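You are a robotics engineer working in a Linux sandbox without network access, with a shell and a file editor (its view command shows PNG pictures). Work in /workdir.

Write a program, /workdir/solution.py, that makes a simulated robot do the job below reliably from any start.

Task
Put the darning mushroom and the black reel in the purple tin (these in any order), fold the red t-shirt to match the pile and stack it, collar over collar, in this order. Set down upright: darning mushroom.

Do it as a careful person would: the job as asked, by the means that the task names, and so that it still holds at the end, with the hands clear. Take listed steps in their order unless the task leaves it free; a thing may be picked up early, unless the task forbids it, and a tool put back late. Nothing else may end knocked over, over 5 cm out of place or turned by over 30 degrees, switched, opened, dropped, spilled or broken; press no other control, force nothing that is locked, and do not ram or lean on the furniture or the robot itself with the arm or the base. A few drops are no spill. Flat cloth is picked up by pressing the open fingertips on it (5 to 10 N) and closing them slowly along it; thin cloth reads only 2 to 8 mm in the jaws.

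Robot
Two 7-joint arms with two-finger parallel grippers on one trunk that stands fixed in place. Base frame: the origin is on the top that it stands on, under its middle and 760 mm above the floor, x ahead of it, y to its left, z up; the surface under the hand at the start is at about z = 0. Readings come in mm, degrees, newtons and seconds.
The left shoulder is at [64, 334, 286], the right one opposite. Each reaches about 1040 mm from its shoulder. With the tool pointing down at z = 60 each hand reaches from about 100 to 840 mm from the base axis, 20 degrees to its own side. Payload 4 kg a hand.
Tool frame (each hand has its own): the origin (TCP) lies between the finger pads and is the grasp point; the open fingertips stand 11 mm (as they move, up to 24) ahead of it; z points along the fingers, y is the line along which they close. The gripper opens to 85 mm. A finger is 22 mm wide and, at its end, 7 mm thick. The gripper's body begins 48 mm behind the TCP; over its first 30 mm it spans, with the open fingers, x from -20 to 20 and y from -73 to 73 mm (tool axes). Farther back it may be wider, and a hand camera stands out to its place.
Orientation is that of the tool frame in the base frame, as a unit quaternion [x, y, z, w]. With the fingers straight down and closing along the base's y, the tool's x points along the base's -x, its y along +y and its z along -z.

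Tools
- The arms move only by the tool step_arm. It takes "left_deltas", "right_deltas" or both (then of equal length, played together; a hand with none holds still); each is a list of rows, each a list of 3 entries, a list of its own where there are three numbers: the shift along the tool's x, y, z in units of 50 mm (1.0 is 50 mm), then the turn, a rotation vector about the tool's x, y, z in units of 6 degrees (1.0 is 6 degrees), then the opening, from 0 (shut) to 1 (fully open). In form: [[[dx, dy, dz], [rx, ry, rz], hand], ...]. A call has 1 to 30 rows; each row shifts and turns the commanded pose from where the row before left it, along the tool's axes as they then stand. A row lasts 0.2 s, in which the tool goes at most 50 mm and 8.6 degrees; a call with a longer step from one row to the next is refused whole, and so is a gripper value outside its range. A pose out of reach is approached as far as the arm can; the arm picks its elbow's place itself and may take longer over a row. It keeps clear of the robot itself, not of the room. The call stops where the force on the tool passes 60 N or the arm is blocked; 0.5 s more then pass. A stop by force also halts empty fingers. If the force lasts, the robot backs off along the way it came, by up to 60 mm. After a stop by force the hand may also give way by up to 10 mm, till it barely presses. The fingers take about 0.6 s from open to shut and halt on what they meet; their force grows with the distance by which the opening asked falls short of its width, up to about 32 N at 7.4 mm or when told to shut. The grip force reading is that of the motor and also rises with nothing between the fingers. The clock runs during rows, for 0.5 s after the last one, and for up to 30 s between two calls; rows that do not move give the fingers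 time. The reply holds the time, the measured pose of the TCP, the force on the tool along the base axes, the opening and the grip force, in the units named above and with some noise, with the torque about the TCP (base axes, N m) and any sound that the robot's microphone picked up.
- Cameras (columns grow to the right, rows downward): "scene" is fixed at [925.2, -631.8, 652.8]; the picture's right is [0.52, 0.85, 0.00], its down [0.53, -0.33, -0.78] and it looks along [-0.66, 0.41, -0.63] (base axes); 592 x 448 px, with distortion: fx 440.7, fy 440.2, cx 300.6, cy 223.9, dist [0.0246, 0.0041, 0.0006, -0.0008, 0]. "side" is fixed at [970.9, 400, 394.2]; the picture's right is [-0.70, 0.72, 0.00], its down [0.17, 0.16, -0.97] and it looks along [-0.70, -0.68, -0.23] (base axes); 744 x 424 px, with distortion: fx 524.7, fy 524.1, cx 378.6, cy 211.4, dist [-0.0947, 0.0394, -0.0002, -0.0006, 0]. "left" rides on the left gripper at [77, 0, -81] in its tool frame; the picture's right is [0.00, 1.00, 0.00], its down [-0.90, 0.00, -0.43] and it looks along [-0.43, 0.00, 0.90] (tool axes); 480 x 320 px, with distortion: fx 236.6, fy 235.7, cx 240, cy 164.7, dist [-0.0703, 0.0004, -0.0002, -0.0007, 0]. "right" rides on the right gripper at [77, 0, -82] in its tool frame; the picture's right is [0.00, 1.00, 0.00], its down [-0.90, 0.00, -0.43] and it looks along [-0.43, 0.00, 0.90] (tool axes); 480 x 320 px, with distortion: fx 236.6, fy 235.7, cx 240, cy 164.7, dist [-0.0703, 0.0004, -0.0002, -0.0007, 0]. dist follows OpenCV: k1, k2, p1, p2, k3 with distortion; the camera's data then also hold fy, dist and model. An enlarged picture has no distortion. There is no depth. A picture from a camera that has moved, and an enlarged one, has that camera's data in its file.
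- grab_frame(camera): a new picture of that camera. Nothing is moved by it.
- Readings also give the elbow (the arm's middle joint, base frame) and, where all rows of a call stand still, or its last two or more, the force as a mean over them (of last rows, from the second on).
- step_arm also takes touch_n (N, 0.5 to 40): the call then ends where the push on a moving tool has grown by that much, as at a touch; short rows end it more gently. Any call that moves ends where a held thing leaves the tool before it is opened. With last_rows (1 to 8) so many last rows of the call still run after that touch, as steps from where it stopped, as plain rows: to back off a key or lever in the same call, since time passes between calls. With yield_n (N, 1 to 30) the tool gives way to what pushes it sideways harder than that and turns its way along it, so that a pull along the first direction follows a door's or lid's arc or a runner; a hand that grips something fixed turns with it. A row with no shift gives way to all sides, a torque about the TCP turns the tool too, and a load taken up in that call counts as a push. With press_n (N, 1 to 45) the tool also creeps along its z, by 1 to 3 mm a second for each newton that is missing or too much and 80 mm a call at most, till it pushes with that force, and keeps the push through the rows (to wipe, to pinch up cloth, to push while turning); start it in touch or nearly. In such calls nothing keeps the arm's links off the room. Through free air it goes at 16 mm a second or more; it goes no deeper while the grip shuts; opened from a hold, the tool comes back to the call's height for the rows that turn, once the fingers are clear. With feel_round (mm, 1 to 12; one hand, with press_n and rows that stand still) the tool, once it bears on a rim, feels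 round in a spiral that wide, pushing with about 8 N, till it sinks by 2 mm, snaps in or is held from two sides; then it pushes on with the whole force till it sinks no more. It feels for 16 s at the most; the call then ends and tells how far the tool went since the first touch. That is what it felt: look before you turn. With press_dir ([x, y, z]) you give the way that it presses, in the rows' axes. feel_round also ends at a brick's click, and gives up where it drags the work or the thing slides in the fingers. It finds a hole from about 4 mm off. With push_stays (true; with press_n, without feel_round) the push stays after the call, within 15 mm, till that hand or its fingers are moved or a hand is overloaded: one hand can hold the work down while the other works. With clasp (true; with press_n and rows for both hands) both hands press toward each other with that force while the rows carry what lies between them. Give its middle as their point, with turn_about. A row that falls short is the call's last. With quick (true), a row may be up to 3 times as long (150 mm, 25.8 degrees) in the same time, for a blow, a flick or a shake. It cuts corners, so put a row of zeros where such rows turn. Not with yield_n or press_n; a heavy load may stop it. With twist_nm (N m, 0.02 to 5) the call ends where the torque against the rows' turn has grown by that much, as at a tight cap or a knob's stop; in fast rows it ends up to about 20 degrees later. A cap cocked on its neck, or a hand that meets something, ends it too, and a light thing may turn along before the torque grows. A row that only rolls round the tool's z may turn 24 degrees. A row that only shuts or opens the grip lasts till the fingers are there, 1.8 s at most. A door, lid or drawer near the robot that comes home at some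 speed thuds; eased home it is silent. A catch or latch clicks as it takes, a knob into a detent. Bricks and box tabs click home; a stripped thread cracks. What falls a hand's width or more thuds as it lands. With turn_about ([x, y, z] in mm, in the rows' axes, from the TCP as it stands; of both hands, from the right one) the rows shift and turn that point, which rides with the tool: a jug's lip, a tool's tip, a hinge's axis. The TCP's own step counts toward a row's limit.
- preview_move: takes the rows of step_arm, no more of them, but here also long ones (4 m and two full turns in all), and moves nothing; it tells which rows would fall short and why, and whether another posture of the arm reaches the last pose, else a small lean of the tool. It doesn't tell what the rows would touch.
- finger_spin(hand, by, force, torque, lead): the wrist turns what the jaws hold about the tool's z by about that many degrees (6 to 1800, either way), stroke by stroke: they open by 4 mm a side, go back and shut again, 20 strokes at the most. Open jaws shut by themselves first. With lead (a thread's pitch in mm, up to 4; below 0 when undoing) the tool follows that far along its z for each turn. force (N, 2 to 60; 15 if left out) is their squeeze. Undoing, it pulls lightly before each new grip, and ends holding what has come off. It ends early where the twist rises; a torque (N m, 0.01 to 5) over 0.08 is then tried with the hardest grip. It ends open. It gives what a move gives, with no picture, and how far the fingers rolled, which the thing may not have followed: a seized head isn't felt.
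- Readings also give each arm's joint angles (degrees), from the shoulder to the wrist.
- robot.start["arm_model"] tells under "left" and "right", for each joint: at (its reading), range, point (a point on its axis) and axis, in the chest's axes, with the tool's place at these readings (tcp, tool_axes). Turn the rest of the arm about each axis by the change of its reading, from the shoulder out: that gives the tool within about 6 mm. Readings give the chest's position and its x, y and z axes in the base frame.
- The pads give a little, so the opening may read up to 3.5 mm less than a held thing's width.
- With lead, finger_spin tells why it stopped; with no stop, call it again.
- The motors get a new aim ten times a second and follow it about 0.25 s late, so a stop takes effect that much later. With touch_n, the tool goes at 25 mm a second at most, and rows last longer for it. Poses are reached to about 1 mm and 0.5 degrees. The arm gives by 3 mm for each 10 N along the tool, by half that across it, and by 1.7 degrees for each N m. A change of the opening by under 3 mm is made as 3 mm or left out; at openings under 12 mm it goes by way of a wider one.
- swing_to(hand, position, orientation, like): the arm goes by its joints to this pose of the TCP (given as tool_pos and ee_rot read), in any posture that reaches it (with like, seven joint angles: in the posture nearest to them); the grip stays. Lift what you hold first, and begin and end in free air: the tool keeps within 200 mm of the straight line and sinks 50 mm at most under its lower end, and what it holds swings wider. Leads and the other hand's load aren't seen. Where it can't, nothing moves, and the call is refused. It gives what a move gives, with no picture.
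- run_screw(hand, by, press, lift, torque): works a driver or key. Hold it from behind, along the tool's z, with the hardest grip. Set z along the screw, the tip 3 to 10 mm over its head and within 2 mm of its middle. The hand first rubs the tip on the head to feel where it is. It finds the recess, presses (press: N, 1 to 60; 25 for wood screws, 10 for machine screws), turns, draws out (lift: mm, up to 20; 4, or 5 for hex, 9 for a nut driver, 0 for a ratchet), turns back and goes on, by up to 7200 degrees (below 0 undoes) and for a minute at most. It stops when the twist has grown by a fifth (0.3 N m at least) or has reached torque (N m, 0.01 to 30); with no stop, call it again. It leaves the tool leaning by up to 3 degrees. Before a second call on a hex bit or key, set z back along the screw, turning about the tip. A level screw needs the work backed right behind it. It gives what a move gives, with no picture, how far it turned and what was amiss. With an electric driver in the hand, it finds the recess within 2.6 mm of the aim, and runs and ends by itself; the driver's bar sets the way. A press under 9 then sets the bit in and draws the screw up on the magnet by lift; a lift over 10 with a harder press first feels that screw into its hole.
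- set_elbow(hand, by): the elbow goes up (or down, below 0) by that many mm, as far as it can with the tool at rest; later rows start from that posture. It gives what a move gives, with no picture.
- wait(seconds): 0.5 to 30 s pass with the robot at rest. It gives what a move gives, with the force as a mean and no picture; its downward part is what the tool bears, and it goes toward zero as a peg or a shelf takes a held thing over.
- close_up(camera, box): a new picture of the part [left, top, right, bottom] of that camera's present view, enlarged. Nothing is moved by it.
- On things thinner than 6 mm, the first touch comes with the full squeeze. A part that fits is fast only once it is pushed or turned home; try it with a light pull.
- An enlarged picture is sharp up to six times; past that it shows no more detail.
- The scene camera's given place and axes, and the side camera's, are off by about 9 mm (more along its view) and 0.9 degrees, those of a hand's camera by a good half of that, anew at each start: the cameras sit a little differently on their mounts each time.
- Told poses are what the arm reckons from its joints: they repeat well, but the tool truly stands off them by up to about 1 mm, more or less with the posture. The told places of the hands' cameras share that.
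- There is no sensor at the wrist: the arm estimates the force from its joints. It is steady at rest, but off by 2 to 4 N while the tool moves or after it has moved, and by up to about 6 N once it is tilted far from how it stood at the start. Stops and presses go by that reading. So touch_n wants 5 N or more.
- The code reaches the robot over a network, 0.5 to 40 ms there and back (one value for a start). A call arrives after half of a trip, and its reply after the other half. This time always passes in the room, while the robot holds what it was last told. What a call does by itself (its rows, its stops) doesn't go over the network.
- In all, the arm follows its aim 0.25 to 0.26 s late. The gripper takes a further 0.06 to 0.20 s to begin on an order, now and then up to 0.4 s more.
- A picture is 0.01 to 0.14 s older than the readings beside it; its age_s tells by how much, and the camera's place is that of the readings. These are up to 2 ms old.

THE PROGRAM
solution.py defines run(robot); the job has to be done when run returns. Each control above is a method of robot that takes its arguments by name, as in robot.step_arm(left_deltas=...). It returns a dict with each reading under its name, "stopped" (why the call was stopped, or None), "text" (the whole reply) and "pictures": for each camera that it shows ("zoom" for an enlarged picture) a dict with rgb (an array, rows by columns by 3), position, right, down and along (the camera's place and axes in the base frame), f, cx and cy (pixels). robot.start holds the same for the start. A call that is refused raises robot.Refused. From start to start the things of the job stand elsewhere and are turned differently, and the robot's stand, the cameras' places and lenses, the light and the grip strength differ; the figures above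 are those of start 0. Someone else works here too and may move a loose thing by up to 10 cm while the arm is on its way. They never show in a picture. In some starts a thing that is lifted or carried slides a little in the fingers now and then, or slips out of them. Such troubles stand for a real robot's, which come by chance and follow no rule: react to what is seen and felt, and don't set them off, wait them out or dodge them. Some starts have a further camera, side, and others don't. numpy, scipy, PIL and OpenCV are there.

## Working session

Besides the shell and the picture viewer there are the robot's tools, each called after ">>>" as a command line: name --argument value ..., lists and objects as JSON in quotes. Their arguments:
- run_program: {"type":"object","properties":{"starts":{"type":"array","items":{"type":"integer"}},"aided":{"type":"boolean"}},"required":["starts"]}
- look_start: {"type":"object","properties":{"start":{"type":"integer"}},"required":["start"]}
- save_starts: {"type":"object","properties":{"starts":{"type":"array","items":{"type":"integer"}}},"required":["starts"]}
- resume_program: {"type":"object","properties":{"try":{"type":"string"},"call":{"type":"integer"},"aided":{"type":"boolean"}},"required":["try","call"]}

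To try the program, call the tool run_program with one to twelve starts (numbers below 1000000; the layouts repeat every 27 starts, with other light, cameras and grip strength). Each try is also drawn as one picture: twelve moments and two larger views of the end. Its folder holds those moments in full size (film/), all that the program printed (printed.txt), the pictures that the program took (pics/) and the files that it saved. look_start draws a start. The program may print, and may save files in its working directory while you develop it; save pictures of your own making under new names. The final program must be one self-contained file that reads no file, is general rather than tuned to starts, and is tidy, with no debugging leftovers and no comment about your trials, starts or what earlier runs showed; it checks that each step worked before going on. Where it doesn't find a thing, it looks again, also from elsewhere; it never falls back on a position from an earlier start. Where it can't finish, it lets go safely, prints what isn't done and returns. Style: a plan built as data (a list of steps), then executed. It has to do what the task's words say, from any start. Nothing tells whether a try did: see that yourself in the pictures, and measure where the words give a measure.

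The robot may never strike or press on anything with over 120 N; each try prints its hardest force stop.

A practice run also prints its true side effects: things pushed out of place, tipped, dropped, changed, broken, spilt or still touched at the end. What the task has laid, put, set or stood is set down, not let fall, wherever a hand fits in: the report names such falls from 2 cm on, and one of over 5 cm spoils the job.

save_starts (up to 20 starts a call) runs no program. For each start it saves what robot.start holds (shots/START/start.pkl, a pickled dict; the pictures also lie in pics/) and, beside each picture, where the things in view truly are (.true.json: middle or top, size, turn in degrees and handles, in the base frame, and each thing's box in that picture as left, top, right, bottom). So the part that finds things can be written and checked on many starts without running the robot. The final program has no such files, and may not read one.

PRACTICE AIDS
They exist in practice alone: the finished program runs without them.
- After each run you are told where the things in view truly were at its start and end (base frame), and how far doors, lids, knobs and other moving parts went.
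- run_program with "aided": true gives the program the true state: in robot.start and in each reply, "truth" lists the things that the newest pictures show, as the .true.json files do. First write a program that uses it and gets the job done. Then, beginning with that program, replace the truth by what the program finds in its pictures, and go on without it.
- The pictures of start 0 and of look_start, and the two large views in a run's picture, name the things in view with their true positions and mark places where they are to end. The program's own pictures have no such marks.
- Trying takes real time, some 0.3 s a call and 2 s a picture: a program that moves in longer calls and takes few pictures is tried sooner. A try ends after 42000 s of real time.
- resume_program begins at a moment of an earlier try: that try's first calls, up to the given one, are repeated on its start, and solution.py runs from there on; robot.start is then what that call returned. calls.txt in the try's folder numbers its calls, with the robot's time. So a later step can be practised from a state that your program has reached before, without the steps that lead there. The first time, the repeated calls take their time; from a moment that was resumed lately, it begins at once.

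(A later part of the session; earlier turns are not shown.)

>>> run_program --starts '[2161,2166,2170,2181,2182,2169,2173,2174,2177,2178,2185,2171]' --aided true

```text
start 2161: the program ran to its end; ended at 917 s after 578 calls; force stops 0; side effects: child tee is still touched; picture: runs/029_start2161/film.png
truly, at the start (base frame, mm): darning mushroom middle [157.0, 375.0, 41.0], turned 90.0 degrees; purple tin top [185.0, 245.0, 13.0], turned 90.0 degrees; black reel middle [223.0, 410.0, 29.0], turned 90.0 degrees; red t-shirt middle [333.0, -121.0, 32.0], its own corners (two of the hem, then the upper outer ends) [[254.0, -125.0, 1.0], [326.0, -116.0, 1.0], [382.0, -219.0, 1.0], [278.0, -44.0, 1.0]], the middle of its top edge [417.0, -143.0, 5.0], 20% lying open; folded yellow t-shirt middle [404.0, 280.0, 40.0], turned 91.0 degrees; folded teal t-shirt middle [405.0, 289.0, 19.0], turned 89.0 degrees; white pile board middle [405.0, 285.0, 5.0], turned 90.0 degrees; purple tin middle [185.0, 245.0, 27.0], turned 90.0 degrees; small work board middle [185.0, 300.0, 5.0], turned 90.0 degrees; wrist strap middle [224.0, 630.0, 2.0]; charging cable plug middle [175.0, 648.0, 3.0], turned 126.0 degrees
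truly, at the end (base frame, mm): darning mushroom middle [188.0, 210.0, 45.0], turned 90.0 degrees; purple tin top [185.0, 245.0, 13.0], turned 90.0 degrees; black reel middle [184.0, 275.0, 33.0], turned 91.0 degrees; red t-shirt middle [443.0, -118.0, 44.0], its own corners (two of the hem, then the upper outer ends) [[504.0, -357.0, 11.0], [286.0, -277.0, 67.0], [413.0, 31.0, 4.0], [341.0, -136.0, 63.0]], the middle of its top edge [519.0, 57.0, 73.0], 46% lying open; folded yellow t-shirt middle [404.0, 280.0, 40.0], turned 91.0 degrees; folded teal t-shirt middle [405.0, 289.0, 19.0], turned 89.0 degrees; white pile board middle [405.0, 285.0, 5.0], turned 90.0 degrees; blue shorts middle [431.0, -541.0, 31.0], its own corners (two of the hem, then the upper outer ends) [[480.0, -557.0, 1.0], [438.0, -441.0, 1.0], [397.0, -490.0, 1.0], [400.0, -534.0, 1.0]], the middle of its top edge [338.0, -571.0, 5.0], 26% lying open; blue door tag middle [-71.0, -294.0, 4.0], turned to -0.0 degrees (shut -35.0, open 35.0); door key middle [-87.0, -281.0, 7.0], turned to 0.0 degrees (shut -35.0, open 35.0); black door tag middle [-97.0, -311.0, 2.0], turned to -0.0 degrees (shut -35.0, open 35.0); bead loop middle [-108.0, -254.0, 5.0], turned to 0.0 degrees (shut -35.0, open 35.0); bunch of keys middle [-117.0, -294.0, 4.0], turned 90.0 degrees; purple tin middle [185.0, 245.0, 27.0], turned 90.0 degrees; small work board middle [185.0, 300.0, 5.0], turned 90.0 degrees
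truly, parts that move: blue door tag turns from -35 (shut) to 35 (open) degrees: -0 at the start, -0 to -0 on the way, -0 at the end; black door tag turns from -35 (shut) to 35 (open) degrees: -0 at the start, -0 to -0 on the way, -0 at the end; door key turns from -35 (shut) to 35 (open) degrees: 0 at the start, 0 to 0 on the way, 0 at the end; bead loop turns from -35 (shut) to 35 (open) degrees: 0 at the start, 0 to 0 on the way, 0 at the end; key fob turns from -35 (shut) to 35 (open) degrees: -0 at the start, -0 to -0 on the way, -0 at the end; cellar key turns from -35 (shut) to 35 (open) degrees: 0 at the start, 0 to 0 on the way, 0 at the end
py", line 448, in carry
    self.move(*self.planner.ease(self.pose, waypoints), step=step)
    ~~~~~~~~~^^^^^^^^^^^^^^^^^^^^^^^^^^^^^^^^^^^^^^^^^^^^^^^^^^^^^
  File "solution.py", line 477, in move
    self.reply = self.robot.step_arm(**self.deltas(part), **options)
                 ~~~~~~~~~~~~~~~~~~~^^^^^^^^^^^^^^^^^^^^^^^^^^^^^^^^
  File "solution.py", line 2182, in step_arm
    if time.time() - DEV["t0"] > DEV.get("limit", 14000): raise RuntimeError("dev time limit")
                                                          ^^^^^^^^^^^^^^^^^^^^^^^^^^^^^^^^^^^^
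RuntimeError: dev time limit

start 2166: the program ran to its end; ended at 575 s after 359 calls; force stops 0; side effects: none; picture: runs/029_start2166/film.png
truly, at the start (base frame, mm): darning mushroom middle [157.0, 375.0, 41.0], turned 90.0 degrees; purple tin top [185.0, 245.0, 13.0], turned 90.0 degrees; black reel middle [223.0, 410.0, 29.0], turned 90.0 degrees; red t-shirt middle [330.0, -143.0, 35.0], its own corners (two of the hem, then the upper outer ends) [[323.0, -187.0, 1.0], [303.0, -137.0, 2.0], [320.0, -27.0, 1.0], [388.0, -183.0, 1.0]], the middle of its top edge [331.0, -114.0, 56.0], 18% lying open; folded yellow t-shirt middle [404.0, 280.0, 40.0], turned 91.0 degrees; folded teal t-shirt middle [405.0, 288.0, 19.0], turned 89.0 degrees; white pile board middle [405.0, 285.0, 5.0], turned 90.0 degrees; purple tin middle [185.0, 245.0, 27.0], turned 90.0 degrees; wrist strap middle [224.0, 630.0, 2.0]; small work board middle [185.0, 300.0, 5.0], turned 90.0 degrees
truly, at the end (base frame, mm): darning mushroom middle [188.0, 213.0, 45.0], turned 94.0 degrees; purple tin top [185.0, 245.0, 13.0], turned 90.0 degrees; black reel middle [185.0, 276.0, 33.0], turned 90.0 degrees; red t-shirt middle [415.0, 278.0, 66.0], its own corners (two of the hem, then the upper outer ends) [[341.0, 231.0, 66.0], [344.0, 279.0, 64.0], [409.0, 254.0, 64.0], [391.0, 244.0, 59.0]], the middle of its top edge [324.0, 282.0, 52.0], 27% lying open; folded yellow t-shirt middle [408.0, 276.0, 40.0], turned 89.0 degrees; folded teal t-shirt middle [409.0, 287.0, 19.0], turned 87.0 degrees; white pile board middle [405.0, 285.0, 5.0], turned 90.0 degrees; purple tin middle [185.0, 245.0, 27.0], turned 90.0 degrees; small work board middle [185.0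, 300.0, 5.0], turned 90.0 degrees
truly, parts that move: blue door tag turns from -35 (shut) to 35 (open) degrees: -0 at the start, -0 to -0 on the way, -0 at the end; door key turns from -35 (shut) to 35 (open) degrees: 0 at the start, 0 to 0 on the way, 0 at the end; bead loop turns from -35 (shut) to 35 (open) degrees: 0 at the start, 0 to 0 on the way, 0 at the end; black door tag turns from -35 (shut) to 35 (open) degrees: -0 at the start, -0 to -0 on the way, -0 at the end; key fob turns from -35 (shut) to 35 (open) degrees: -0 at the start, -0 to -0 on the way, -0 at the end; remote plus key slides from 0 (shut) to 2 (open) mm: -0 at the start, -0 to -0 on the way, -0 at the end; cellar key turns from -35 (shut) to 35 (open) degrees: 0 at the start, 0 to 0 on the way, 0 at the end
all steps are done

start 2170: the program ran to its end; ended at 787 s after 518 calls; force stops 0; side effects: none; picture: runs/029_start2170/film.png
truly, at the start (base frame, mm): darning mushroom middle [157.0, 375.0, 41.0], turned 90.0 degrees; purple tin top [185.0, 245.0, 13.0], turned 90.0 degrees; black reel middle [223.0, 410.0, 29.0], turned 90.0 degrees; red t-shirt middle [327.0, -139.0, 32.0], its own corners (two of the hem, then the upper outer ends) [[406.0, -134.0, 1.0], [334.0, -143.0, 1.0], [278.0, -41.0, 1.0], [382.0, -216.0, 1.0]], the middle of its top edge [243.0, -117.0, 5.0], 20% lying open; folded yellow t-shirt middle [404.0, 280.0, 40.0], turned 91.0 degrees; folded teal t-shirt middle [405.0, 289.0, 19.0], turned 89.0 degrees; white pile board middle [405.0, 285.0, 5.0], turned 90.0 degrees; purple tin middle [185.0, 245.0, 27.0], turned 90.0 degrees; wrist strap middle [224.0, 630.0, 2.0]; small work board middle [185.0, 300.0, 5.0], turned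 90.0 degrees; charging cable plug middle [175.0, 648.0, 3.0], turned 126.0 degrees
truly, at the end (base frame, mm): darning mushroom middle [186.0, 211.0, 45.0], turned 91.0 degrees; purple tin top [185.0, 245.0, 13.0], turned 90.0 degrees; black reel middle [184.0, 276.0, 33.0], turned 90.0 degrees; red t-shirt middle [408.0, 278.0, 64.0], its own corners (two of the hem, then the upper outer ends) [[345.0, 236.0, 60.0], [324.0, 294.0, 60.0], [375.0, 245.0, 70.0], [397.0, 318.0, 65.0]], the middle of its top edge [303.0, 272.0, 53.0], 28% lying open; folded yellow t-shirt middle [402.0, 282.0, 40.0], turned 94.0 degrees; folded teal t-shirt middle [404.0, 289.0, 19.0], turned 89.0 degrees; white pile board middle [405.0, 285.0, 5.0], turned 90.0 degrees; purple tin middle [185.0, 245.0, 27.0], turned 90.0 degrees; small work board middle [185.0, 300.0, 5.0], turned 90.0 degrees
truly, parts that move: blue door tag turns from -35 (shut) to 35 (open) degrees: -0 at the start, -0 to -0 on the way, -0 at the end; door key turns from -35 (shut) to 35 (open) degrees: 0 at the start, 0 to 0 on the way, 0 at the end; bead loop turns from -35 (shut) to 35 (open) degrees: 0 at the start, 0 to 0 on the way, 0 at the end; black door tag turns from -35 (shut) to 35 (open) degrees: -0 at the start, -0 to -0 on the way, -0 at the end; key fob turns from -35 (shut) to 35 (open) degrees: -0 at the start, -0 to -0 on the way, -0 at the end; cellar key turns from -35 (shut) to 35 (open) degrees: 0 at the start, 0 to 0 on the way, 0 at the end
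all steps are done

start 2181: the program ran to its end; ended at 943 s after 628 calls; force stops 0; side effects: child tee is still touched; picture: runs/029_start2181/film.png
truly, at the start (base frame, mm): darning mushroom middle [157.0, 375.0, 41.0], turned 90.0 degrees; purple tin top [185.0, 245.0, 13.0], turned 90.0 degrees; black reel middle [223.0, 410.0, 29.0], turned 90.0 degrees; red t-shirt middle [333.0, -121.0, 32.0], its own corners (two of the hem, then the upper outer ends) [[254.0, -125.0, 1.0], [326.0, -116.0, 1.0], [382.0, -219.0, 1.0], [278.0, -44.0, 1.0]], the middle of its top edge [417.0, -143.0, 5.0], 20% lying open; sewing thread middle [252.0, 480.0, 0.0]; wrist strap middle [224.0, 630.0, 2.0]; folded yellow t-shirt middle [404.0, 280.0, 41.0], turned 91.0 degrees; folded teal t-shirt middle [405.0, 288.0, 19.0], turned 89.0 degrees; charging cable plug middle [175.0, 648.0, 3.0], turned 126.0 degrees; white pile board middle [405.0, 285.0, 5.0], turned 90.0 degrees; power bank middle [139.0, 715.0, 12.0], turned 79.0 degrees; purple tin middle [185.0, 245.0, 27.0], turned 90.0 degrees
truly, at the end (base frame, mm): darning mushroom middle [185.0, 212.0, 45.0], turned 90.0 degrees; purple tin top [185.0, 245.0, 13.0], turned 90.0 degrees; black reel middle [184.0, 276.0, 33.0], turned 92.0 degrees; red t-shirt middle [323.0, -192.0, 3.0], its own corners (two of the hem, then the upper outer ends) [[170.0, -418.0, 12.0], [68.0, -130.0, 19.0], [376.0, 28.0, 18.0], [496.0, -366.0, 3.0]], the middle of its top edge [508.0, -121.0, 2.0], 95% lying open; blue shorts middle [431.0, -541.0, 31.0], its own corners (two of the hem, then the upper outer ends) [[480.0, -557.0, 1.0], [438.0, -442.0, 1.0], [397.0, -490.0, 1.0], [400.0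, -535.0, 1.0]], the middle of its top edge [338.0, -571.0, 5.0], 26% lying open; folded yellow t-shirt middle [404.0, 280.0, 41.0], turned 91.0 degrees; purple tin middle [185.0, 245.0, 27.0], turned 90.0 degrees; white pile board middle [405.0, 285.0, 5.0], turned 90.0 degrees; folded teal t-shirt middle [405.0, 288.0, 19.0], turned 89.0 degrees; small work board middle [185.0, 300.0, 5.0], turned 90.0 degrees; cream card box middle [165.0, 168.0, -341.0], turned 0.0 degrees
truly, parts that move: cream card box lid turns from 90 (shut) to 0 (open) degrees: 0 at the start, 0 to 0 on the way, 0 at the end; cream card box back wall turns from 90 (shut) to 0 (open) degrees: -0 at the start, -0 to -0 on the way, -0 at the end; cream card box right lid wing turns from 90 (shut) to 0 (open) degrees: 0 at the start, 0 to 0 on the way, 0 at the end; cream card box right back ear turns from 90 (shut) to 0 (open) degrees: 0 at the start, 0 to 0 on the way, 0 at the end; blue door tag turns from -35 (shut) to 35 (open) degrees: -0 at the start, -0 to -0 on the way, -0 at the end; door key turns from -35 (shut) to 35 (open) degrees: 0 at the start, 0 to 0 on the way, 0 at the end; bead loop turns from -35 (shut) to 35 (open) degrees: 0 at the start, 0 to 0 on the way, 0 at the end; black door tag turns from -35 (shut) to 35 (open) degrees: -0 at the start, -0 to -0 on the way, -0 at the end
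^^
  File "solution.py", line 454, in come_down
    self.move({hand: poses[hand]}, step=5, touch_n=10)
    ~~~~~~~~~^^^^^^^^^^^^^^^^^^^^^^^^^^^^^^^^^^^^^^^^^
  File "solution.py", line 477, in move
    self.reply = self.robot.step_arm(**self.deltas(part), **options)
                 ~~~~~~~~~~~~~~~~~~~^^^^^^^^^^^^^^^^^^^^^^^^^^^^^^^^
  File "solution.py", line 2182, in step_arm
    if time.time() - DEV["t0"] > DEV.get("limit", 14000): raise RuntimeError("dev time limit")
                                                          ^^^^^^^^^^^^^^^^^^^^^^^^^^^^^^^^^^^^
RuntimeError: dev time limit

start 2182: the program ran to its end; ended at 756 s after 488 calls; force stops 0; side effects: none; picture: runs/029_start2182/film.png
truly, at the start (base frame, mm): darning mushroom middle [157.0, 375.0, 41.0], turned 90.0 degrees; purple tin top [185.0, 245.0, 13.0], turned 90.0 degrees; black reel middle [223.0, 410.0, 29.0], turned 90.0 degrees; red t-shirt middle [330.0, -117.0, 35.0], its own corners (two of the hem, then the upper outer ends) [[337.0, -73.0, 1.0], [357.0, -123.0, 2.0], [339.0, -233.0, 1.0], [272.0, -77.0, 1.0]], the middle of its top edge [329.0, -146.0, 57.0], 18% lying open; folded yellow t-shirt middle [404.0, 280.0, 40.0], turned 91.0 degrees; folded teal t-shirt middle [405.0, 288.0, 19.0], turned 89.0 degrees; white pile board middle [405.0, 285.0, 5.0], turned 90.0 degrees; wrist strap middle [224.0, 630.0, 2.0]; purple tin middle [185.0, 245.0, 27.0], turned 90.0 degrees; small work board middle [185.0, 300.0, 5.0], turned 90.0 degrees; charging cable plug middle [175.0, 648.0, 3.0], turned 126.0 degrees
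truly, at the end (base frame, mm): darning mushroom middle [185.0, 212.0, 45.0], turned 90.0 degrees; purple tin top [185.0, 245.0, 13.0], turned 90.0 degrees; black reel middle [184.0, 276.0, 33.0], turned 105.0 degrees; red t-shirt middle [413.0, 275.0, 66.0], its own corners (two of the hem, then the upper outer ends) [[328.0, 271.0, 64.0], [340.0, 294.0, 56.0], [374.0, 262.0, 81.0], [425.0, 296.0, 55.0]], the middle of its top edge [309.0, 284.0, 52.0], 25% lying open; folded yellow t-shirt middle [404.0, 280.0, 40.0], turned 91.0 degrees; folded teal t-shirt middle [405.0, 288.0, 19.0], turned 89.0 degrees; white pile board middle [405.0, 285.0, 5.0], turned 90.0 degrees; purple tin middle [185.0, 245.0, 27.0], turned 90.0 degrees; small work board middle [185.0, 300.0, 5.0], turned 90.0 degrees
truly, parts that move: door key turns from -35 (shut) to 35 (open) degrees: 0 at the start, 0 to 0 on the way, 0 at the end; bead loop turns from -35 (shut) to 35 (open) degrees: 0 at the start, 0 to 0 on the way, 0 at the end; blue door tag turns from -35 (shut) to 35 (open) degrees: -0 at the start, -0 to -0 on the way, -0 at the end; black door tag turns from -35 (shut) to 35 (open) degrees: -0 at the start, -0 to -0 on the way, -0 at the end; key fob turns from -35 (shut) to 35 (open) degrees: -0 at the start, -0 to -0 on the way, -0 at the end; remote plus key slides from 0 (shut) to 2 (open) mm: -0 at the start, -0 to -0 on the way, -0 at the end; remote minus key slides from 0 (shut) to 2 (open) mm: -0 at the start, -0 to -0 on the way, -0 at the end; cellar key turns from -35 (shut) to 35 (open) degrees: 0 at the start, 0 to 0 on the way, 0 at the end
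all steps are done

start 2169: the program ran to its end; ended at 910 s after 569 calls; force stops 0; side effects: none; picture: runs/029_start2169/film.png
truly, at the start (base frame, mm): darning mushroom middle [199.0, -119.0, 41.0], turned 135.0 degrees; purple tin top [311.0, -191.0, 13.0], turned 135.0 degrees; black reel middle [221.0, -47.0, 29.0], turned 135.0 degrees; red t-shirt middle [688.0, -363.0, 35.0], its own corners (two of the hem, then the upper outer ends) [[714.0, -398.0, 1.0], [665.0, -377.0, 2.0], [600.0, -288.0, 1.0], [757.0, -350.0, 1.0]], the middle of its top edge [668.0, -341.0, 56.0], 18% lying open; bottle cap middle [351.0, -717.0, 185.0], turned 147.0 degrees; water bottle middle [351.0, -717.0, 94.0], turned 147.0 degrees; crumpled tissue middle [320.0, -629.0, 8.0], its own corners [[343.0, -640.0, 0.0], [324.0, -607.0, 0.0], [301.0, -620.0, 0.0], [315.0, -656.0, 0.0]], 56% lying open; folded yellow t-shirt middle [436.0, 5.0, 40.0], turned 136.0 degrees; folded teal t-shirt middle [431.0, 11.0, 19.0], turned 134.0 degrees; white pile board middle [433.0, 9.0, 5.0], turned 135.0 degrees; purple tin middle [311.0, -191.0, 27.0], turned 135.0 degrees; bead loop middle [456.0, -751.0, 5.0], turned to 0.0 degrees (shut -35.0, open 35.0); door key middle [491.0, -755.0, 7.0], turned to 0.0 degrees (shut -35.0, open 35.0); butterfly ornament middle [112.0, -741.0, 295.0], turned 135.0 degrees; tub lid middle [339.0, -834.0, 115.0], turned 139.0 degrees; blue door tag middle [511.0, -753.0, 4.0], turned to -0.0 degrees (shut -35.0, open 35.0)
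truly, at the end (base frame, mm): darning mushroom middle [332.0, -215.0, 45.0], turned 135.0 degrees; purple tin top [311.0, -191.0, 13.0], turned 135.0 degrees; black reel middle [288.0, -168.0, 33.0], turned 135.0 degrees; red t-shirt middle [441.0, 7.0, 63.0], its own corners (two of the hem, then the upper outer ends) [[414.0, -46.0, 57.0], [347.0, -26.0, 60.0], [390.0, -6.0, 55.0], [481.0, -33.0, 61.0]], the middle of its top edge [363.0, -67.0, 52.0], 29% lying open; folded yellow t-shirt middle [434.0, 12.0, 40.0], turned 133.0 degrees; folded teal t-shirt middle [431.0, 11.0, 19.0], turned 134.0 degrees; white pile board middle [433.0, 9.0, 5.0], turned 135.0 degrees; small work board middle [272.0, -152.0, 5.0], turned 135.0 degrees; purple tin middle [311.0, -191.0, 27.0], turned 135.0 degrees
truly, parts that move: bead loop turns from -35 (shut) to 35 (open) degrees: 0 at the start, 0 to 0 on the way, 0 at the end; door key turns from -35 (shut) to 35 (open) degrees: 0 at the start, 0 to 0 on the way, 0 at the end; blue door tag turns from -35 (shut) to 35 (open) degrees: -0 at the start, -0 to -0 on the way, -0 at the end; black door tag turns from -35 (shut) to 35 (open) degrees: -0 at the start, -0 to -0 on the way, -0 at the end; key fob turns from -35 (shut) to 35 (open) degrees: -0 at the start, -0 to -0 on the way, -0 at the end; cellar key turns from -35 (shut) to 35 (open) degrees: 0 at the start, 0 to 0 on the way, 0 at the end
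all steps are done

start 2173: the program ran to its end; ended at 649 s after 416 calls; force stops 0; side effects: none; picture: runs/029_start2173/film.png
truly, at the start (base frame, mm): darning mushroom middle [199.0, -119.0, 41.0], turned 135.0 degrees; purple tin top [311.0, -191.0, 13.0], turned 135.0 degrees; black reel middle [221.0, -47.0, 29.0], turned 135.0 degrees; red t-shirt middle [688.0, -363.0, 35.0], its own corners (two of the hem, then the upper outer ends) [[714.0, -398.0, 1.0], [665.0, -377.0, 2.0], [600.0, -288.0, 1.0], [757.0, -350.0, 1.0]], the middle of its top edge [668.0, -341.0, 56.0], 18% lying open; bottle cap middle [351.0, -717.0, 185.0], turned 147.0 degrees; water bottle middle [351.0, -717.0, 94.0], turned 147.0 degrees; crumpled tissue middle [320.0, -629.0, 8.0], its own corners [[343.0, -640.0, 0.0], [324.0, -607.0, 0.0], [301.0, -620.0, 0.0], [315.0, -656.0, 0.0]], 56% lying open; folded yellow t-shirt middle [442.0, -2.0, 40.0], turned 136.0 degrees; bead loop middle [456.0, -751.0, 5.0], turned to 0.0 degrees (shut -35.0, open 35.0); door key middle [491.0, -755.0, 7.0], turned to 0.0 degrees (shut -35.0, open 35.0); blue door tag middle [511.0, -753.0, 4.0], turned to -0.0 degrees (shut -35.0, open 35.0); tub lid middle [339.0, -834.0, 115.0], turned 139.0 degrees; folded teal t-shirt middle [437.0, 5.0, 19.0], turned 134.0 degrees; bunch of keys middle [479.0, -786.0, 4.0], turned 135.0 degrees; black door tag middle [505.0, -784.0, 2.0], turned to -0.0 degrees (shut -35.0, open 35.0); white pile board middle [440.0, 3.0, 5.0], turned 135.0 degrees
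truly, at the end (base frame, mm): darning mushroom middle [335.0, -214.0, 45.0], turned 139.0 degrees; purple tin top [311.0, -191.0, 13.0], turned 135.0 degrees; black reel middle [290.0, -172.0, 33.0], turned 134.0 degrees; red t-shirt middle [450.0, -5.0, 64.0], its own corners (two of the hem, then the upper outer ends) [[430.0, -96.0, 62.0], [387.0, -27.0, 56.0], [359.0, 30.0, 63.0], [497.0, -34.0, 59.0]], the middle of its top edge [393.0, -90.0, 55.0], 29% lying open; folded yellow t-shirt middle [440.0, -2.0, 40.0], turned 138.0 degrees; folded teal t-shirt middle [437.0, 5.0, 19.0], turned 134.0 degrees; white pile board middle [440.0, 3.0, 5.0], turned 135.0 degrees; purple tin middle [311.0, -191.0, 27.0], turned 135.0 degrees; small work board middle [272.0, -152.0, 5.0], turned 135.0 degrees
truly, parts that move: bead loop turns from -35 (shut) to 35 (open) degrees: 0 at the start, 0 to 0 on the way, 0 at the end; door key turns from -35 (shut) to 35 (open) degrees: 0 at the start, 0 to 0 on the way, 0 at the end; blue door tag turns from -35 (shut) to 35 (open) degrees: -0 at the start, -0 to -0 on the way, -0 at the end; black door tag turns from -35 (shut) to 35 (open) degrees: -0 at the start, -0 to -0 on the way, -0 at the end; key fob turns from -35 (shut) to 35 (open) degrees: -0 at the start, -0 to -0 on the way, -0 at the end; remote plus key slides from 0 (shut) to 2 (open) mm: -0 at the start, -0 to -0 on the way, -0 at the end; remote minus key slides from 0 (shut) to 2 (open) mm: -0 at the start, -0 to -0 on the way, -0 at the end; cellar key turns from -35 (shut) to 35 (open) degrees: 0 at the start, 0 to 0 on the way, 0 at the end
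all steps are done

start 2174: the program ran to its end; ended at 334 s after 243 calls; force stops 0; side effects: none; picture: runs/029_start2174/film.png
truly, at the start (base frame, mm): darning mushroom middle [199.0, -119.0, 41.0], turned 135.0 degrees; purple tin top [311.0, -191.0, 13.0], turned 135.0 degrees; black reel middle [221.0, -47.0, 29.0], turned 135.0 degrees; red t-shirt middle [688.0, -363.0, 35.0], its own corners (two of the hem, then the upper outer ends) [[714.0, -398.0, 1.0], [665.0, -377.0, 2.0], [600.0, -288.0, 1.0], [757.0, -350.0, 1.0]], the middle of its top edge [668.0, -341.0, 56.0], 18% lying open; bottle cap middle [351.0, -717.0, 185.0], turned 147.0 degrees; folded yellow t-shirt middle [441.0, -11.0, 41.0], turned 136.0 degrees; folded teal t-shirt middle [436.0, -5.0, 19.0], turned 134.0 degrees; water bottle middle [351.0, -717.0, 94.0], turned 147.0 degrees; crumpled tissue middle [320.0, -629.0, 8.0], its own corners [[343.0, -640.0, 0.0], [324.0, -607.0, 0.0], [301.0, -620.0, 0.0], [315.0, -656.0, 0.0]], 56% lying open; white pile board middle [438.0, -7.0, 5.0], turned 135.0 degrees; butterfly ornament middle [111.0, -741.0, 295.0], turned 135.0 degrees; purple tin middle [311.0, -191.0, 27.0], turned 135.0 degrees; small work board middle [272.0, -152.0, 5.0], turned 135.0 degrees; aerial cable end middle [-10.0, -599.0, 363.0]; tub lid middle [339.0, -834.0, 115.0], turned 139.0 degrees; bead loop middle [456.0, -751.0, 5.0], turned to 0.0 degrees (shut -35.0, open 35.0)
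truly, at the end (base frame, mm): darning mushroom middle [332.0, -213.0, 45.0], turned 135.0 degrees; purple tin top [311.0, -191.0, 13.0], turned 135.0 degrees; black reel middle [288.0, -166.0, 33.0], turned 135.0 degrees; red t-shirt middle [861.0, -552.0, 23.0], its own corners (two of the hem, then the upper outer ends) [[822.0, -645.0, 8.0], [875.0, -538.0, 1.0], [913.0, -416.0, 1.0], [797.0, -550.0, 34.0]], the middle of its top edge [878.0, -599.0, 23.0], 24% lying open
truly, parts that move: bead loop turns from -35 (shut) to 35 (open) degrees: 0 at the start, 0 to 0 on the way, 0 at the end; door key turns from -35 (shut) to 35 (open) degrees: 0 at the start, 0 to 0 on the way, 0 at the end; blue door tag turns from -35 (shut) to 35 (open) degrees: -0 at the start, -0 to -0 on the way, -0 at the end; black door tag turns from -35 (shut) to 35 (open) degrees: -0 at the start, -0 to -0 on the way, -0 at the end; key fob turns from -35 (shut) to 35 (open) degrees: -0 at the start, -0 to -0 on the way, -0 at the end
spread the shirt face down: stopped in row 19 (left hand): the held thing left the tool; the commanded pose is now the measured one
spread the shirt face down: a thing of the job is nowhere to be seen
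spread the shirt face down: a thing of the job is nowhere to be seen
spread the shirt face down: a thing of the job is nowhere to be seen
spread the shirt face down: a thing of the job is nowhere to be seen
spread the shirt face down: a thing of the job is nowhere to be seen
spread the shirt face down: a thing of the job is nowhere to be seen
spread the shirt face down: a thing of the job is nowhere to be seen
not done: spread the shirt face down; fold in the shirt's left side; fold in the shirt's right side; fold the shirt's upper half down; stack the shirt on the pile

start 2177: the program ran to its end; ended at 936 s after 536 calls; force stops 0; side effects: child tee is still touched; picture: runs/029_start2177/film.png
truly, at the start (base frame, mm): darning mushroom middle [199.0, -119.0, 41.0], turned 135.0 degrees; purple tin top [311.0, -191.0, 13.0], turned 135.0 degrees; black reel middle [221.0, -47.0, 29.0], turned 135.0 degrees; red t-shirt middle [669.0, -344.0, 35.0], its own corners (two of the hem, then the upper outer ends) [[644.0, -309.0, 1.0], [693.0, -330.0, 2.0], [758.0, -419.0, 1.0], [601.0, -357.0, 1.0]], the middle of its top edge [690.0, -365.0, 57.0], 18% lying open; bottle cap middle [351.0, -717.0, 185.0], turned 147.0 degrees; folded yellow t-shirt middle [441.0, -11.0, 40.0], turned 136.0 degrees; folded teal t-shirt middle [436.0, -5.0, 19.0], turned 134.0 degrees; white pile board middle [438.0, -7.0, 5.0], turned 135.0 degrees; water bottle middle [351.0, -717.0, 94.0], turned 147.0 degrees; crumpled tissue middle [320.0, -629.0, 8.0], its own corners [[343.0, -640.0, 0.0], [324.0, -607.0, 0.0], [301.0, -620.0, 0.0], [315.0, -656.0, 0.0]], 56% lying open; purple tin middle [311.0, -191.0, 27.0], turned 135.0 degrees; tub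 lid middle [339.0, -834.0, 115.0], turned 139.0 degrees; butterfly ornament middle [111.0, -741.0, 295.0], turned 135.0 degrees; small work board middle [272.0, -152.0, 5.0], turned 135.0 degrees; bead loop middle [456.0, -751.0, 5.0], turned to 0.0 degrees (shut -35.0, open 35.0); door key middle [491.0, -755.0, 7.0], turned to 0.0 degrees (shut -35.0, open 35.0)
truly, at the end (base frame, mm): darning mushroom middle [333.0, -216.0, 45.0], turned 135.0 degrees; purple tin top [311.0, -191.0, 13.0], turned 135.0 degrees; black reel middle [287.0, -168.0, 33.0], turned 135.0 degrees; red t-shirt middle [856.0, -174.0, 229.0], its own corners (two of the hem, then the upper outer ends) [[965.0, -289.0, 22.0], [716.0, -93.0, 32.0], [700.0, -19.0, 364.0], [1042.0, -321.0, 361.0]], the middle of its top edge [877.0, -154.0, 235.0], 18% lying open; folded yellow t-shirt middle [457.0, -26.0, 40.0], turned 131.0 degrees; blue shorts middle [1041.0, -573.0, 31.0], its own corners (two of the hem, then the upper outer ends) [[1087.0, -549.0, 1.0], [976.0, -497.0, 1.0], [981.0, -561.0, 1.0], [1014.0, -590.0, 1.0]], the middle of its top edge [996.0, -660.0, 5.0], 26% lying open; folded teal t-shirt middle [457.0, -15.0, 19.0], turned 124.0 degrees; white pile board middle [468.0, -26.0, 5.0], turned 122.0 degrees
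truly, parts that move: bead loop turns from -35 (shut) to 35 (open) degrees: 0 at the start, -15.2 to 0 on the way, -15.2 at the end; door key turns from -35 (shut) to 35 (open) degrees: 0 at the start, -5.6 to 0 on the way, -5.6 at the end; blue door tag turns from -35 (shut) to 35 (open) degrees: -0 at the start, -0 to 35 on the way, 35 at the end; black door tag turns from -35 (shut) to 35 (open) degrees: -0 at the start, -0 to 3.1 on the way, 3.1 at the end; key fob turns from -35 (shut) to 35 (open) degrees: -0 at the start, -6.2 to -0 on the way, -6.2 at the end; cellar key turns from -35 (shut) to 35 (open) degrees: 0 at the start, 0 to 14 on the way, 14 at the end; remote plus key slides from 0 (shut) to 2 (open) mm: -0 at the start, -0 to -0 on the way, -0 at the end; remote power key slides from 0 (shut) to 2 (open) mm: -0 at the start, -0 to -0 on the way, -0 at the end
py", line 448, in carry
    self.move(*self.planner.ease(self.pose, waypoints), step=step)
    ~~~~~~~~~^^^^^^^^^^^^^^^^^^^^^^^^^^^^^^^^^^^^^^^^^^^^^^^^^^^^^
  File "solution.py", line 477, in move
    self.reply = self.robot.step_arm(**self.deltas(part), **options)
                 ~~~~~~~~~~~~~~~~~~~^^^^^^^^^^^^^^^^^^^^^^^^^^^^^^^^
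  File "solution.py", line 2182, in step_arm
    if time.time() - DEV["t0"] > DEV.get("limit", 14000): raise RuntimeError("dev time limit")
                                                          ^^^^^^^^^^^^^^^^^^^^^^^^^^^^^^^^^^^^
RuntimeError: dev time limit

start 2178: the program ran to its end; ended at 973 s after 607 calls; force stops 0; side effects: none; picture: runs/029_start2178/film.png
truly, at the start (base frame, mm): darning mushroom middle [213.0, -140.0, 41.0], turned 129.0 degrees; purple tin top [316.0, -224.0, 13.0], turned 129.0 degrees; black reel middle [243.0, -71.0, 29.0], turned 129.0 degrees; red t-shirt middle [683.0, -362.0, 32.0], its own corners (two of the hem, then the upper outer ends) [[736.0, -303.0, 1.0], [691.0, -360.0, 1.0], [579.0, -328.0, 1.0], [776.0, -378.0, 1.0]], the middle of its top edge [608.0, -406.0, 5.0], 20% lying open; bottle cap middle [351.0, -717.0, 185.0], turned 147.0 degrees; folded yellow t-shirt middle [432.0, 0.0, 40.0], turned 136.0 degrees; folded teal t-shirt middle [426.0, 7.0, 19.0], turned 133.0 degrees; white pile board middle [429.0, 4.0, 5.0], turned 134.0 degrees; water bottle middle [351.0, -717.0, 94.0], turned 147.0 degrees; crumpled tissue middle [320.0, -629.0, 8.0], its own corners [[343.0, -640.0, 0.0], [324.0, -607.0, 0.0], [301.0, -620.0, 0.0], [315.0, -656.0, 0.0]], 56% lying open; butterfly ornament middle [111.0, -741.0, 295.0], turned 135.0 degrees; aerial cable end middle [-10.0, -599.0, 363.0]; purple tin middle [316.0, -224.0, 27.0], turned 129.0 degrees; tub lid middle [339.0, -834.0, 115.0], turned 139.0 degrees; small work board middle [282.0, -181.0, 5.0], turned 129.0 degrees; tissue pack middle [210.0, -715.0, 26.0]
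truly, at the end (base frame, mm): darning mushroom middle [335.0, -252.0, 45.0], turned 128.0 degrees; purple tin top [316.0, -224.0, 13.0], turned 129.0 degrees; black reel middle [295.0, -198.0, 33.0], turned 129.0 degrees; red t-shirt middle [587.0, -368.0, 5.0], its own corners (two of the hem, then the upper outer ends) [[501.0, -627.0, 4.0], [324.0, -405.0, 12.0], [608.0, -174.0, 14.0], [734.0, -414.0, 1.0]], the middle of its top edge [752.0, -244.0, 4.0], 89% lying open; purple tin middle [316.0, -224.0, 27.0], turned 129.0 degrees; folded yellow t-shirt middle [432.0, 0.0, 40.0], turned 136.0 degrees; folded teal t-shirt middle [426.0, 7.0, 19.0], turned 133.0 degrees; small work board middle [282.0, -181.0, 5.0], turned 129.0 degrees; white pile board middle [429.0, 4.0, 5.0], turned 134.0 degrees; crumpled tissue middle [320.0, -629.0, 8.0], its own corners [[343.0, -640.0, 0.0], [324.0, -607.0, 0.0], [301.0, -620.0, 0.0], [315.0, -656.0, 0.0]], 56% lying open; bottle cap middle [351.0, -717.0, 185.0], turned 147.0 degrees; water bottle middle [351.0, -717.0, 94.0], turned 147.0 degrees; thread spool middle [56.0, -201.0, 12.0], turned -151.0 degrees; tissue pack middle [210.0, -715.0, 26.0]; butterfly ornament middle [111.0, -741.0, 295.0], turned 135.0 degrees; aerial cable end middle [-10.0, -599.0, 363.0]
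truly, parts that move: blue door tag turns from -35 (shut) to 35 (open) degrees: -0 at the start, -0 to -0 on the way, -0 at the end; door key turns from -35 (shut) to 35 (open) degrees: 0 at the start, 0 to 0 on the way, 0 at the end; cellar key turns from -35 (shut) to 35 (open) degrees: 0 at the start, 0 to 0 on the way, 0 at the end; bead loop turns from -35 (shut) to 35 (open) degrees: 0 at the start, 0 to 0 on the way, 0 at the end; black door tag turns from -35 (shut) to 35 (open) degrees: -0 at the start, -0 to -0 on the way, -0 at the end; key fob turns from -35 (shut) to 35 (open) degrees: -0 at the start, -0 to -0 on the way, -0 at the end; cream card box right lid wing turns from 90 (shut) to 0 (open) degrees: 0 at the start, 0 to 0 on the way, 0 at the end
    self.arms.travel(way[0], way[1:])
    ~~~~~~~~~~~~~~~~^^^^^^^^^^^^^^^^^
  File "solution.py", line 416, in travel
    self.move(goal)
    ~~~~~~~~~^^^^^^
  File "solution.py", line 477, in move
    self.reply = self.robot.step_arm(**self.deltas(part), **options)
                 ~~~~~~~~~~~~~~~~~~~^^^^^^^^^^^^^^^^^^^^^^^^^^^^^^^^
  File "solution.py", line 2182, in step_arm
    if time.time() - DEV["t0"] > DEV.get("limit", 14000): raise RuntimeError("dev time limit")
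                                                          ^^^^^^^^^^^^^^^^^^^^^^^^^^^^^^^^^^^^
RuntimeError: dev time limit

start 2185: the program ran to its end; ended at 1044 s after 627 calls; force stops 0; side effects: child tee is still touched; picture: runs/029_start2185/film.png
truly, at the start (base frame, mm): darning mushroom middle [203.0, -127.0, 41.0], turned 131.0 degrees; purple tin top [309.0, -208.0, 13.0], turned 131.0 degrees; black reel middle [230.0, -58.0, 29.0], turned 131.0 degrees; red t-shirt middle [683.0, -362.0, 32.0], its own corners (two of the hem, then the upper outer ends) [[736.0, -303.0, 1.0], [691.0, -360.0, 1.0], [579.0, -328.0, 1.0], [776.0, -378.0, 1.0]], the middle of its top edge [608.0, -406.0, 5.0], 20% lying open; folded yellow t-shirt middle [441.0, -11.0, 40.0], turned 136.0 degrees; folded teal t-shirt middle [436.0, -5.0, 19.0], turned 134.0 degrees; bottle cap middle [351.0, -717.0, 185.0], turned 147.0 degrees; white pile board middle [438.0, -7.0, 5.0], turned 135.0 degrees; water bottle middle [351.0, -717.0, 94.0], turned 147.0 degrees; crumpled tissue middle [320.0, -629.0, 8.0], its own corners [[343.0, -640.0, 0.0], [324.0, -607.0, 0.0], [301.0, -620.0, 0.0], [315.0, -656.0, 0.0]], 56% lying open; purple tin middle [309.0, -208.0, 27.0], turned 131.0 degrees; butterfly ornament middle [112.0, -741.0, 295.0], turned 135.0 degrees; small work board middle [273.0, -166.0, 5.0], turned 131.0 degrees; tub lid middle [339.0, -834.0, 115.0], turned 139.0 degrees; aerial cable end middle [-10.0, -599.0, 363.0]
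truly, at the end (base frame, mm): darning mushroom middle [324.0, -255.0, 45.0], turned 134.0 degrees; purple tin top [310.0, -217.0, 13.0], turned 115.0 degrees; black reel middle [308.0, -161.0, 25.0], turned -82.0 degrees; red t-shirt middle [574.0, -376.0, 5.0], its own corners (two of the hem, then the upper outer ends) [[467.0, -628.0, 2.0], [325.0, -373.0, 25.0], [544.0, -203.0, 1.0], [760.0, -448.0, 1.0]], the middle of its top edge [737.0, -267.0, 3.0], 93% lying open; purple tin middle [310.0, -217.0, 27.0], turned 115.0 degrees; folded yellow t-shirt middle [441.0, -11.0, 40.0], turned 136.0 degrees; small work board middle [249.0, -183.0, 5.0], turned 128.0 degrees; folded teal t-shirt middle [436.0, -5.0, 19.0], turned 134.0 degrees; white pile board middle [438.0, -7.0, 5.0], turned 135.0 degrees; crumpled tissue middle [320.0, -629.0, 8.0], its own corners [[343.0, -640.0, 0.0], [324.0, -607.0, 0.0], [301.0, -620.0, 0.0], [315.0, -656.0, 0.0]], 56% lying open; thread spool middle [56.0, -201.0, 12.0], turned -151.0 degrees; water bottle middle [351.0, -717.0, 94.0], turned 147.0 degrees; tissue pack middle [210.0, -715.0, 26.0]; bottle cap middle [351.0, -717.0, 185.0], turned 147.0 degrees; bead loop middle [456.0, -751.0, 5.0], turned to 0.0 degrees (shut -35.0, open 35.0)
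truly, parts that move: blue door tag turns from -35 (shut) to 35 (open) degrees: -0 at the start, -0 to -0 on the way, -0 at the end; door key turns from -35 (shut) to 35 (open) degrees: 0 at the start, 0 to 0 on the way, 0 at the end; bead loop turns from -35 (shut) to 35 (open) degrees: 0 at the start, 0 to 0 on the way, 0 at the end; cellar key turns from -35 (shut) to 35 (open) degrees: 0 at the start, 0 to 0 on the way, 0 at the end; black door tag turns from -35 (shut) to 35 (open) degrees: -0 at the start, -0 to -0 on the way, -0 at the end; key fob turns from -35 (shut) to 35 (open) degrees: -0 at the start, -0 to -0 on the way, -0 at the end; remote plus key slides from 0 (shut) to 2 (open) mm: -0 at the start, -0 to -0 on the way, -0 at the end
fold the shirt's upper half down: the folded shirt is not square
ne 1522, in pinch
    arms.move(hovering(poses, poses, 55), hovering(poses, poses, 32))
    ~~~~~~~~~^^^^^^^^^^^^^^^^^^^^^^^^^^^^^^^^^^^^^^^^^^^^^^^^^^^^^^^^
  File "solution.py", line 477, in move
    self.reply = self.robot.step_arm(**self.deltas(part), **options)
                 ~~~~~~~~~~~~~~~~~~~^^^^^^^^^^^^^^^^^^^^^^^^^^^^^^^^
  File "solution.py", line 2182, in step_arm
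    if time.time() - DEV["t0"] > DEV.get("limit", 14000): raise RuntimeError("dev time limit")
                                                          ^^^^^^^^^^^^^^^^^^^^^^^^^^^^^^^^^^^^
RuntimeError: dev time limit

start 2171: the program ran to its end; ended at 896 s after 571 calls; force stops 0; side effects: child tee is still touched; picture: runs/029_start2171/film.png
truly, at the start (base frame, mm): darning mushroom middle [153.0, 176.0, 41.0], turned 88.0 degrees; purple tin top [177.0, 45.0, 13.0], turned 88.0 degrees; black reel middle [221.0, 209.0, 29.0], turned 88.0 degrees; red t-shirt middle [331.0, -343.0, 35.0], its own corners (two of the hem, then the upper outer ends) [[323.0, -387.0, 1.0], [303.0, -337.0, 2.0], [321.0, -227.0, 1.0], [388.0, -382.0, 1.0]], the middle of its top edge [331.0, -313.0, 56.0], 18% lying open; folded yellow t-shirt middle [410.0, 73.0, 40.0], turned 93.0 degrees; folded teal t-shirt middle [409.0, 80.0, 19.0], turned 90.0 degrees; white pile board middle [411.0, 78.0, 5.0], turned 92.0 degrees; purple tin middle [177.0, 45.0, 27.0], turned 88.0 degrees; small work board middle [179.0, 100.0, 5.0], turned 88.0 degrees
truly, at the end (base frame, mm): darning mushroom middle [177.0, 13.0, 45.0], turned 88.0 degrees; purple tin top [177.0, 45.0, 13.0], turned 88.0 degrees; black reel middle [179.0, 76.0, 33.0], turned 87.0 degrees; red t-shirt middle [365.0, -423.0, 17.0], its own corners (two of the hem, then the upper outer ends) [[298.0, -683.0, 8.0], [425.0, -510.0, 2.0], [459.0, -207.0, 5.0], [314.0, -378.0, 19.0]], the middle of its top edge [282.0, -350.0, 2.0], 34% lying open; blue shorts middle [431.0, -741.0, 31.0], its own corners (two of the hem, then the upper outer ends) [[481.0, -757.0, 1.0], [438.0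, -641.0, 1.0], [397.0, -690.0, 1.0], [400.0, -734.0, 1.0]], the middle of its top edge [338.0, -771.0, 5.0], 26% lying open; folded yellow t-shirt middle [410.0, 73.0, 40.0], turned 93.0 degrees; blue door tag middle [-71.0, -494.0, 4.0], turned to -0.0 degrees (shut -35.0, open 35.0); folded teal t-shirt middle [409.0, 80.0, 19.0], turned 90.0 degrees; black door tag middle [-97.0, -511.0, 2.0], turned to -0.0 degrees (shut -35.0, open 35.0); door key middle [-87.0, -481.0, 7.0], turned to 0.0 degrees (shut -35.0, open 35.0); white pile board middle [411.0, 78.0, 5.0], turned 92.0 degrees
truly, parts that move: blue door tag turns from -35 (shut) to 35 (open) degrees: -0 at the start, -0 to -0 on the way, -0 at the end; door key turns from -35 (shut) to 35 (open) degrees: 0 at the start, 0 to 0 on the way, 0 at the end; black door tag turns from -35 (shut) to 35 (open) degrees: -0 at the start, -0 to -0 on the way, -0 at the end; bead loop turns from -35 (shut) to 35 (open) degrees: 0 at the start, 0 to 0 on the way, 0 at the end; key fob turns from -35 (shut) to 35 (open) degrees: -0 at the start, -0 to -0 on the way, -0 at the end; cellar key turns from -35 (shut) to 35 (open) degrees: 0 at the start, 0 to 0 on the way, 0 at the end
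^^^^^^^^^^^^^^^^^^^^^^^^^^^^^^^^^^^^^^^^^^^^^^^^^^^^^^^
                     for share, up, gap in steps))
                     ^^^^^^^^^^^^^^^^^^^^^^^^^^^^^
  File "solution.py", line 477, in move
    self.reply = self.robot.step_arm(**self.deltas(part), **options)
                 ~~~~~~~~~~~~~~~~~~~^^^^^^^^^^^^^^^^^^^^^^^^^^^^^^^^
  File "solution.py", line 2182, in step_arm
    if time.time() - DEV["t0"] > DEV.get("limit", 14000): raise RuntimeError("dev time limit")
                                                          ^^^^^^^^^^^^^^^^^^^^^^^^^^^^^^^^^^^^
RuntimeError: dev time limit
```

```bash
cd /workdir; cat dev/story.py; python3 dev/story.py 029 | cut -c1-200
```

```text
# story.py RUN [starts]: one line per start
import sys,re,glob
for f in sorted(glob.glob(f'/workdir/runs/{sys.argv[1]}_start*/log.txt'),key=lambda r:int(r.split('start')[1].split('/')[0])):
    s=f.split('start')[1].split('/')[0]
    if len(sys.argv)>2 and s not in sys.argv[2].split(','): continue
    out=[]
    for l in open(f):
        if l.startswith('LOOK'): out.append('|'+str(int(l.split()[1][1:4].strip('_'))))
        elif l.startswith('LIE') and 'None' not in l[:9]: out.append('L'+l[5:7].strip(','))
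        elif l.startswith('NECK') and re.search(r'true face -?1',l): v=float(l.split()[2]); t=int(l.split()[-1]); out.append(('F' if v>.06 else 'B')+('' if (v>.06)==(t==-1) else '!'))
        elif l.startswith('VERDICT'): w=l.split(); out.append(('OK' if 'True' in w[1] else 'no')+f"(r{w[3]},e{l.split('end ')[1].split()[0]})")
        elif l.startswith('CHOSE cost'): out.append('c'+str(round(float(l.split()[2])))+('' if 'left' in l and 'right' in l else 's'))
        elif l.startswith('CHOSE None'): pass
        elif l.startswith('NOT READY'): out.append('x')
        elif l.startswith('STEP'): out.append('<'+''.join(l.split()[1:]).replace('fold_','')+'>')
        elif l.startswith('##'): out.append('#'+l.split(': ')[-1].strip()[-22:].replace(' ','_'))
    print(s+':',' '.join(out).replace('| ','|'))
2161: |24 c5s |31 c2 |44 L4 B c15 |58 L1 c23 |71 L3 c29 |84 L0 B no(r1,e30.0) c10 |96 L0 B no(r2,e14.7) c14 |110 L1 c10 |123 L0 B no(r3,e13.6) c11 |137 L0 B no(r4,e13.2) c32 |151 L0 F c12 |165 L2 c5 |
2166: |24 c5s |30 c5 |40 L2 c6 |51 L6 B c5 |62 L1 c3 |72 L0 B OK(r0,e9.0) <side1> |77 c2 |87 <side-1> |89 c3 |99 <halve> |100 c2 |112 <stack> |115 c7 |125 c4 |135 ###_all_steps_are_done
2169: |24 c5s |32 c10 |43 L1 c22 |56 L0 B no(r1,e5.6) c11 |68 L1 c4 |81 L0 B no(r2,e8.4) c12 |92 L2 c5 |105 L0 B no(r3,e6.8) c8 |116 L1 c4 |129 L0 B no(r4,e6.8) c11 |140 L0 B OK(r4,e6.7) <side1> |145 
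2170: |24 c4s |31 c1 |41 L5 B! c14 |52 L2 c14 |65 L0 B no(r1,e11.8) c18 |79 L0 F c13 |93 L0 B no(r2,e16.6) c11 |105 L1 c3 |118 L0 B no(r3,e9.1) c4 |129 L1 c3 |142 L0 B OK(r3,e9.1) <side1> |147 c2 |157
2171: |24 c5s |30 c3 |40 L4 B c15 x c16 x c16 x c17 x c17 x c2s |47 c2 |57 L4 B c11 |71 L0 F c17 |83 L1 c17 |95 L3 F c9 |109 L8 B c21 |123 L0 B no(r1,e7.6) c26 |137 L0 B no(r2,e8.0) c10 |149 L1 c2 |16
2173: |24 c6s |30 c6 |41 L1 c26 |54 L0 B no(r1,e6.8) c15 |68 L1 c4 |81 L0 B no(r2,e7.9) c18 |95 L1 c4 |108 L0 B OK(r2,e8.0) <side1> |113 c6 |123 <side-1> |127 c1s |134 <halve> |135 c6 |147 <stack> |15
2174: |24 c5s |31 c8 #s_now_the_measured_one #_is_nowhere_to_be_seen #_is_nowhere_to_be_seen #_is_nowhere_to_be_seen #_is_nowhere_to_be_seen #_is_nowhere_to_be_seen #_is_nowhere_to_be_seen #_is_nowher
2177: |24 c6s |30 c7 |41 L1 c21 |53 L3 B c17 |64 L2 c4 |77 L0 F c22 |89 L0 F c22 |100 L0 F c15 |111 L3 c4 |124 L0 B no(r1,e7.0) c15 |138 L1 c4 |151 L0 B no(r2,e5.7) c8 |162 L9 F c4 |173 L9 F c5s |181 
2178: |24 c4s |31 c5 |43 L4 B c14 |54 L1 c7 |67 L0 B no(r1,e10.3) c14 |79 L1 c5 |92 L8 B c20 |106 L0 B no(r2,e5.8) c21 |120 L1 c7 |133 L0 B no(r3,e10.4) c19 |147 L1 c6 |160 L0 B no(r4,e6.0) c8 |174 L4
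2181: |24 c5s |30 c2 |40 L5 F! c1 |54 L2 c4 |67 L0 F c16 |78 L1 c16 |91 L0 F c8 |105 L0 B no(r1,e12.7) c10 |119 L1 c3 |132 L0 B no(r2,e9.0) c4 |146 L1 c3 |159 L0 B no(r3,e9.0) c1 |170 c0 |180 c4s |186
2182: |24 c5s |31 c7 |41 L4 B c16 |55 L2 c17 |66 L0 F c13 |80 L0 B no(r1,e16.5) c8 |92 L1 c3 |105 L0 B no(r2,e8.7) c7 |119 L1 c3 |132 L0 B OK(r2,e8.5) <side1> |137 c1 |147 <side-1> |150 c3 |160 <halve
2185: |24 c4s |30 c8 |41 L4 B c32 |53 L1 c7 |66 L0 B OK(r0,e7.7) <side1> |71 c13 |81 <side-1> |85 c3s |92 <halve> |93 #ed_shirt_is_not_square |96 c4s |103 c6 |113 L4 F c29 |127 L0 F c18 |141 L1 c23 |1
```

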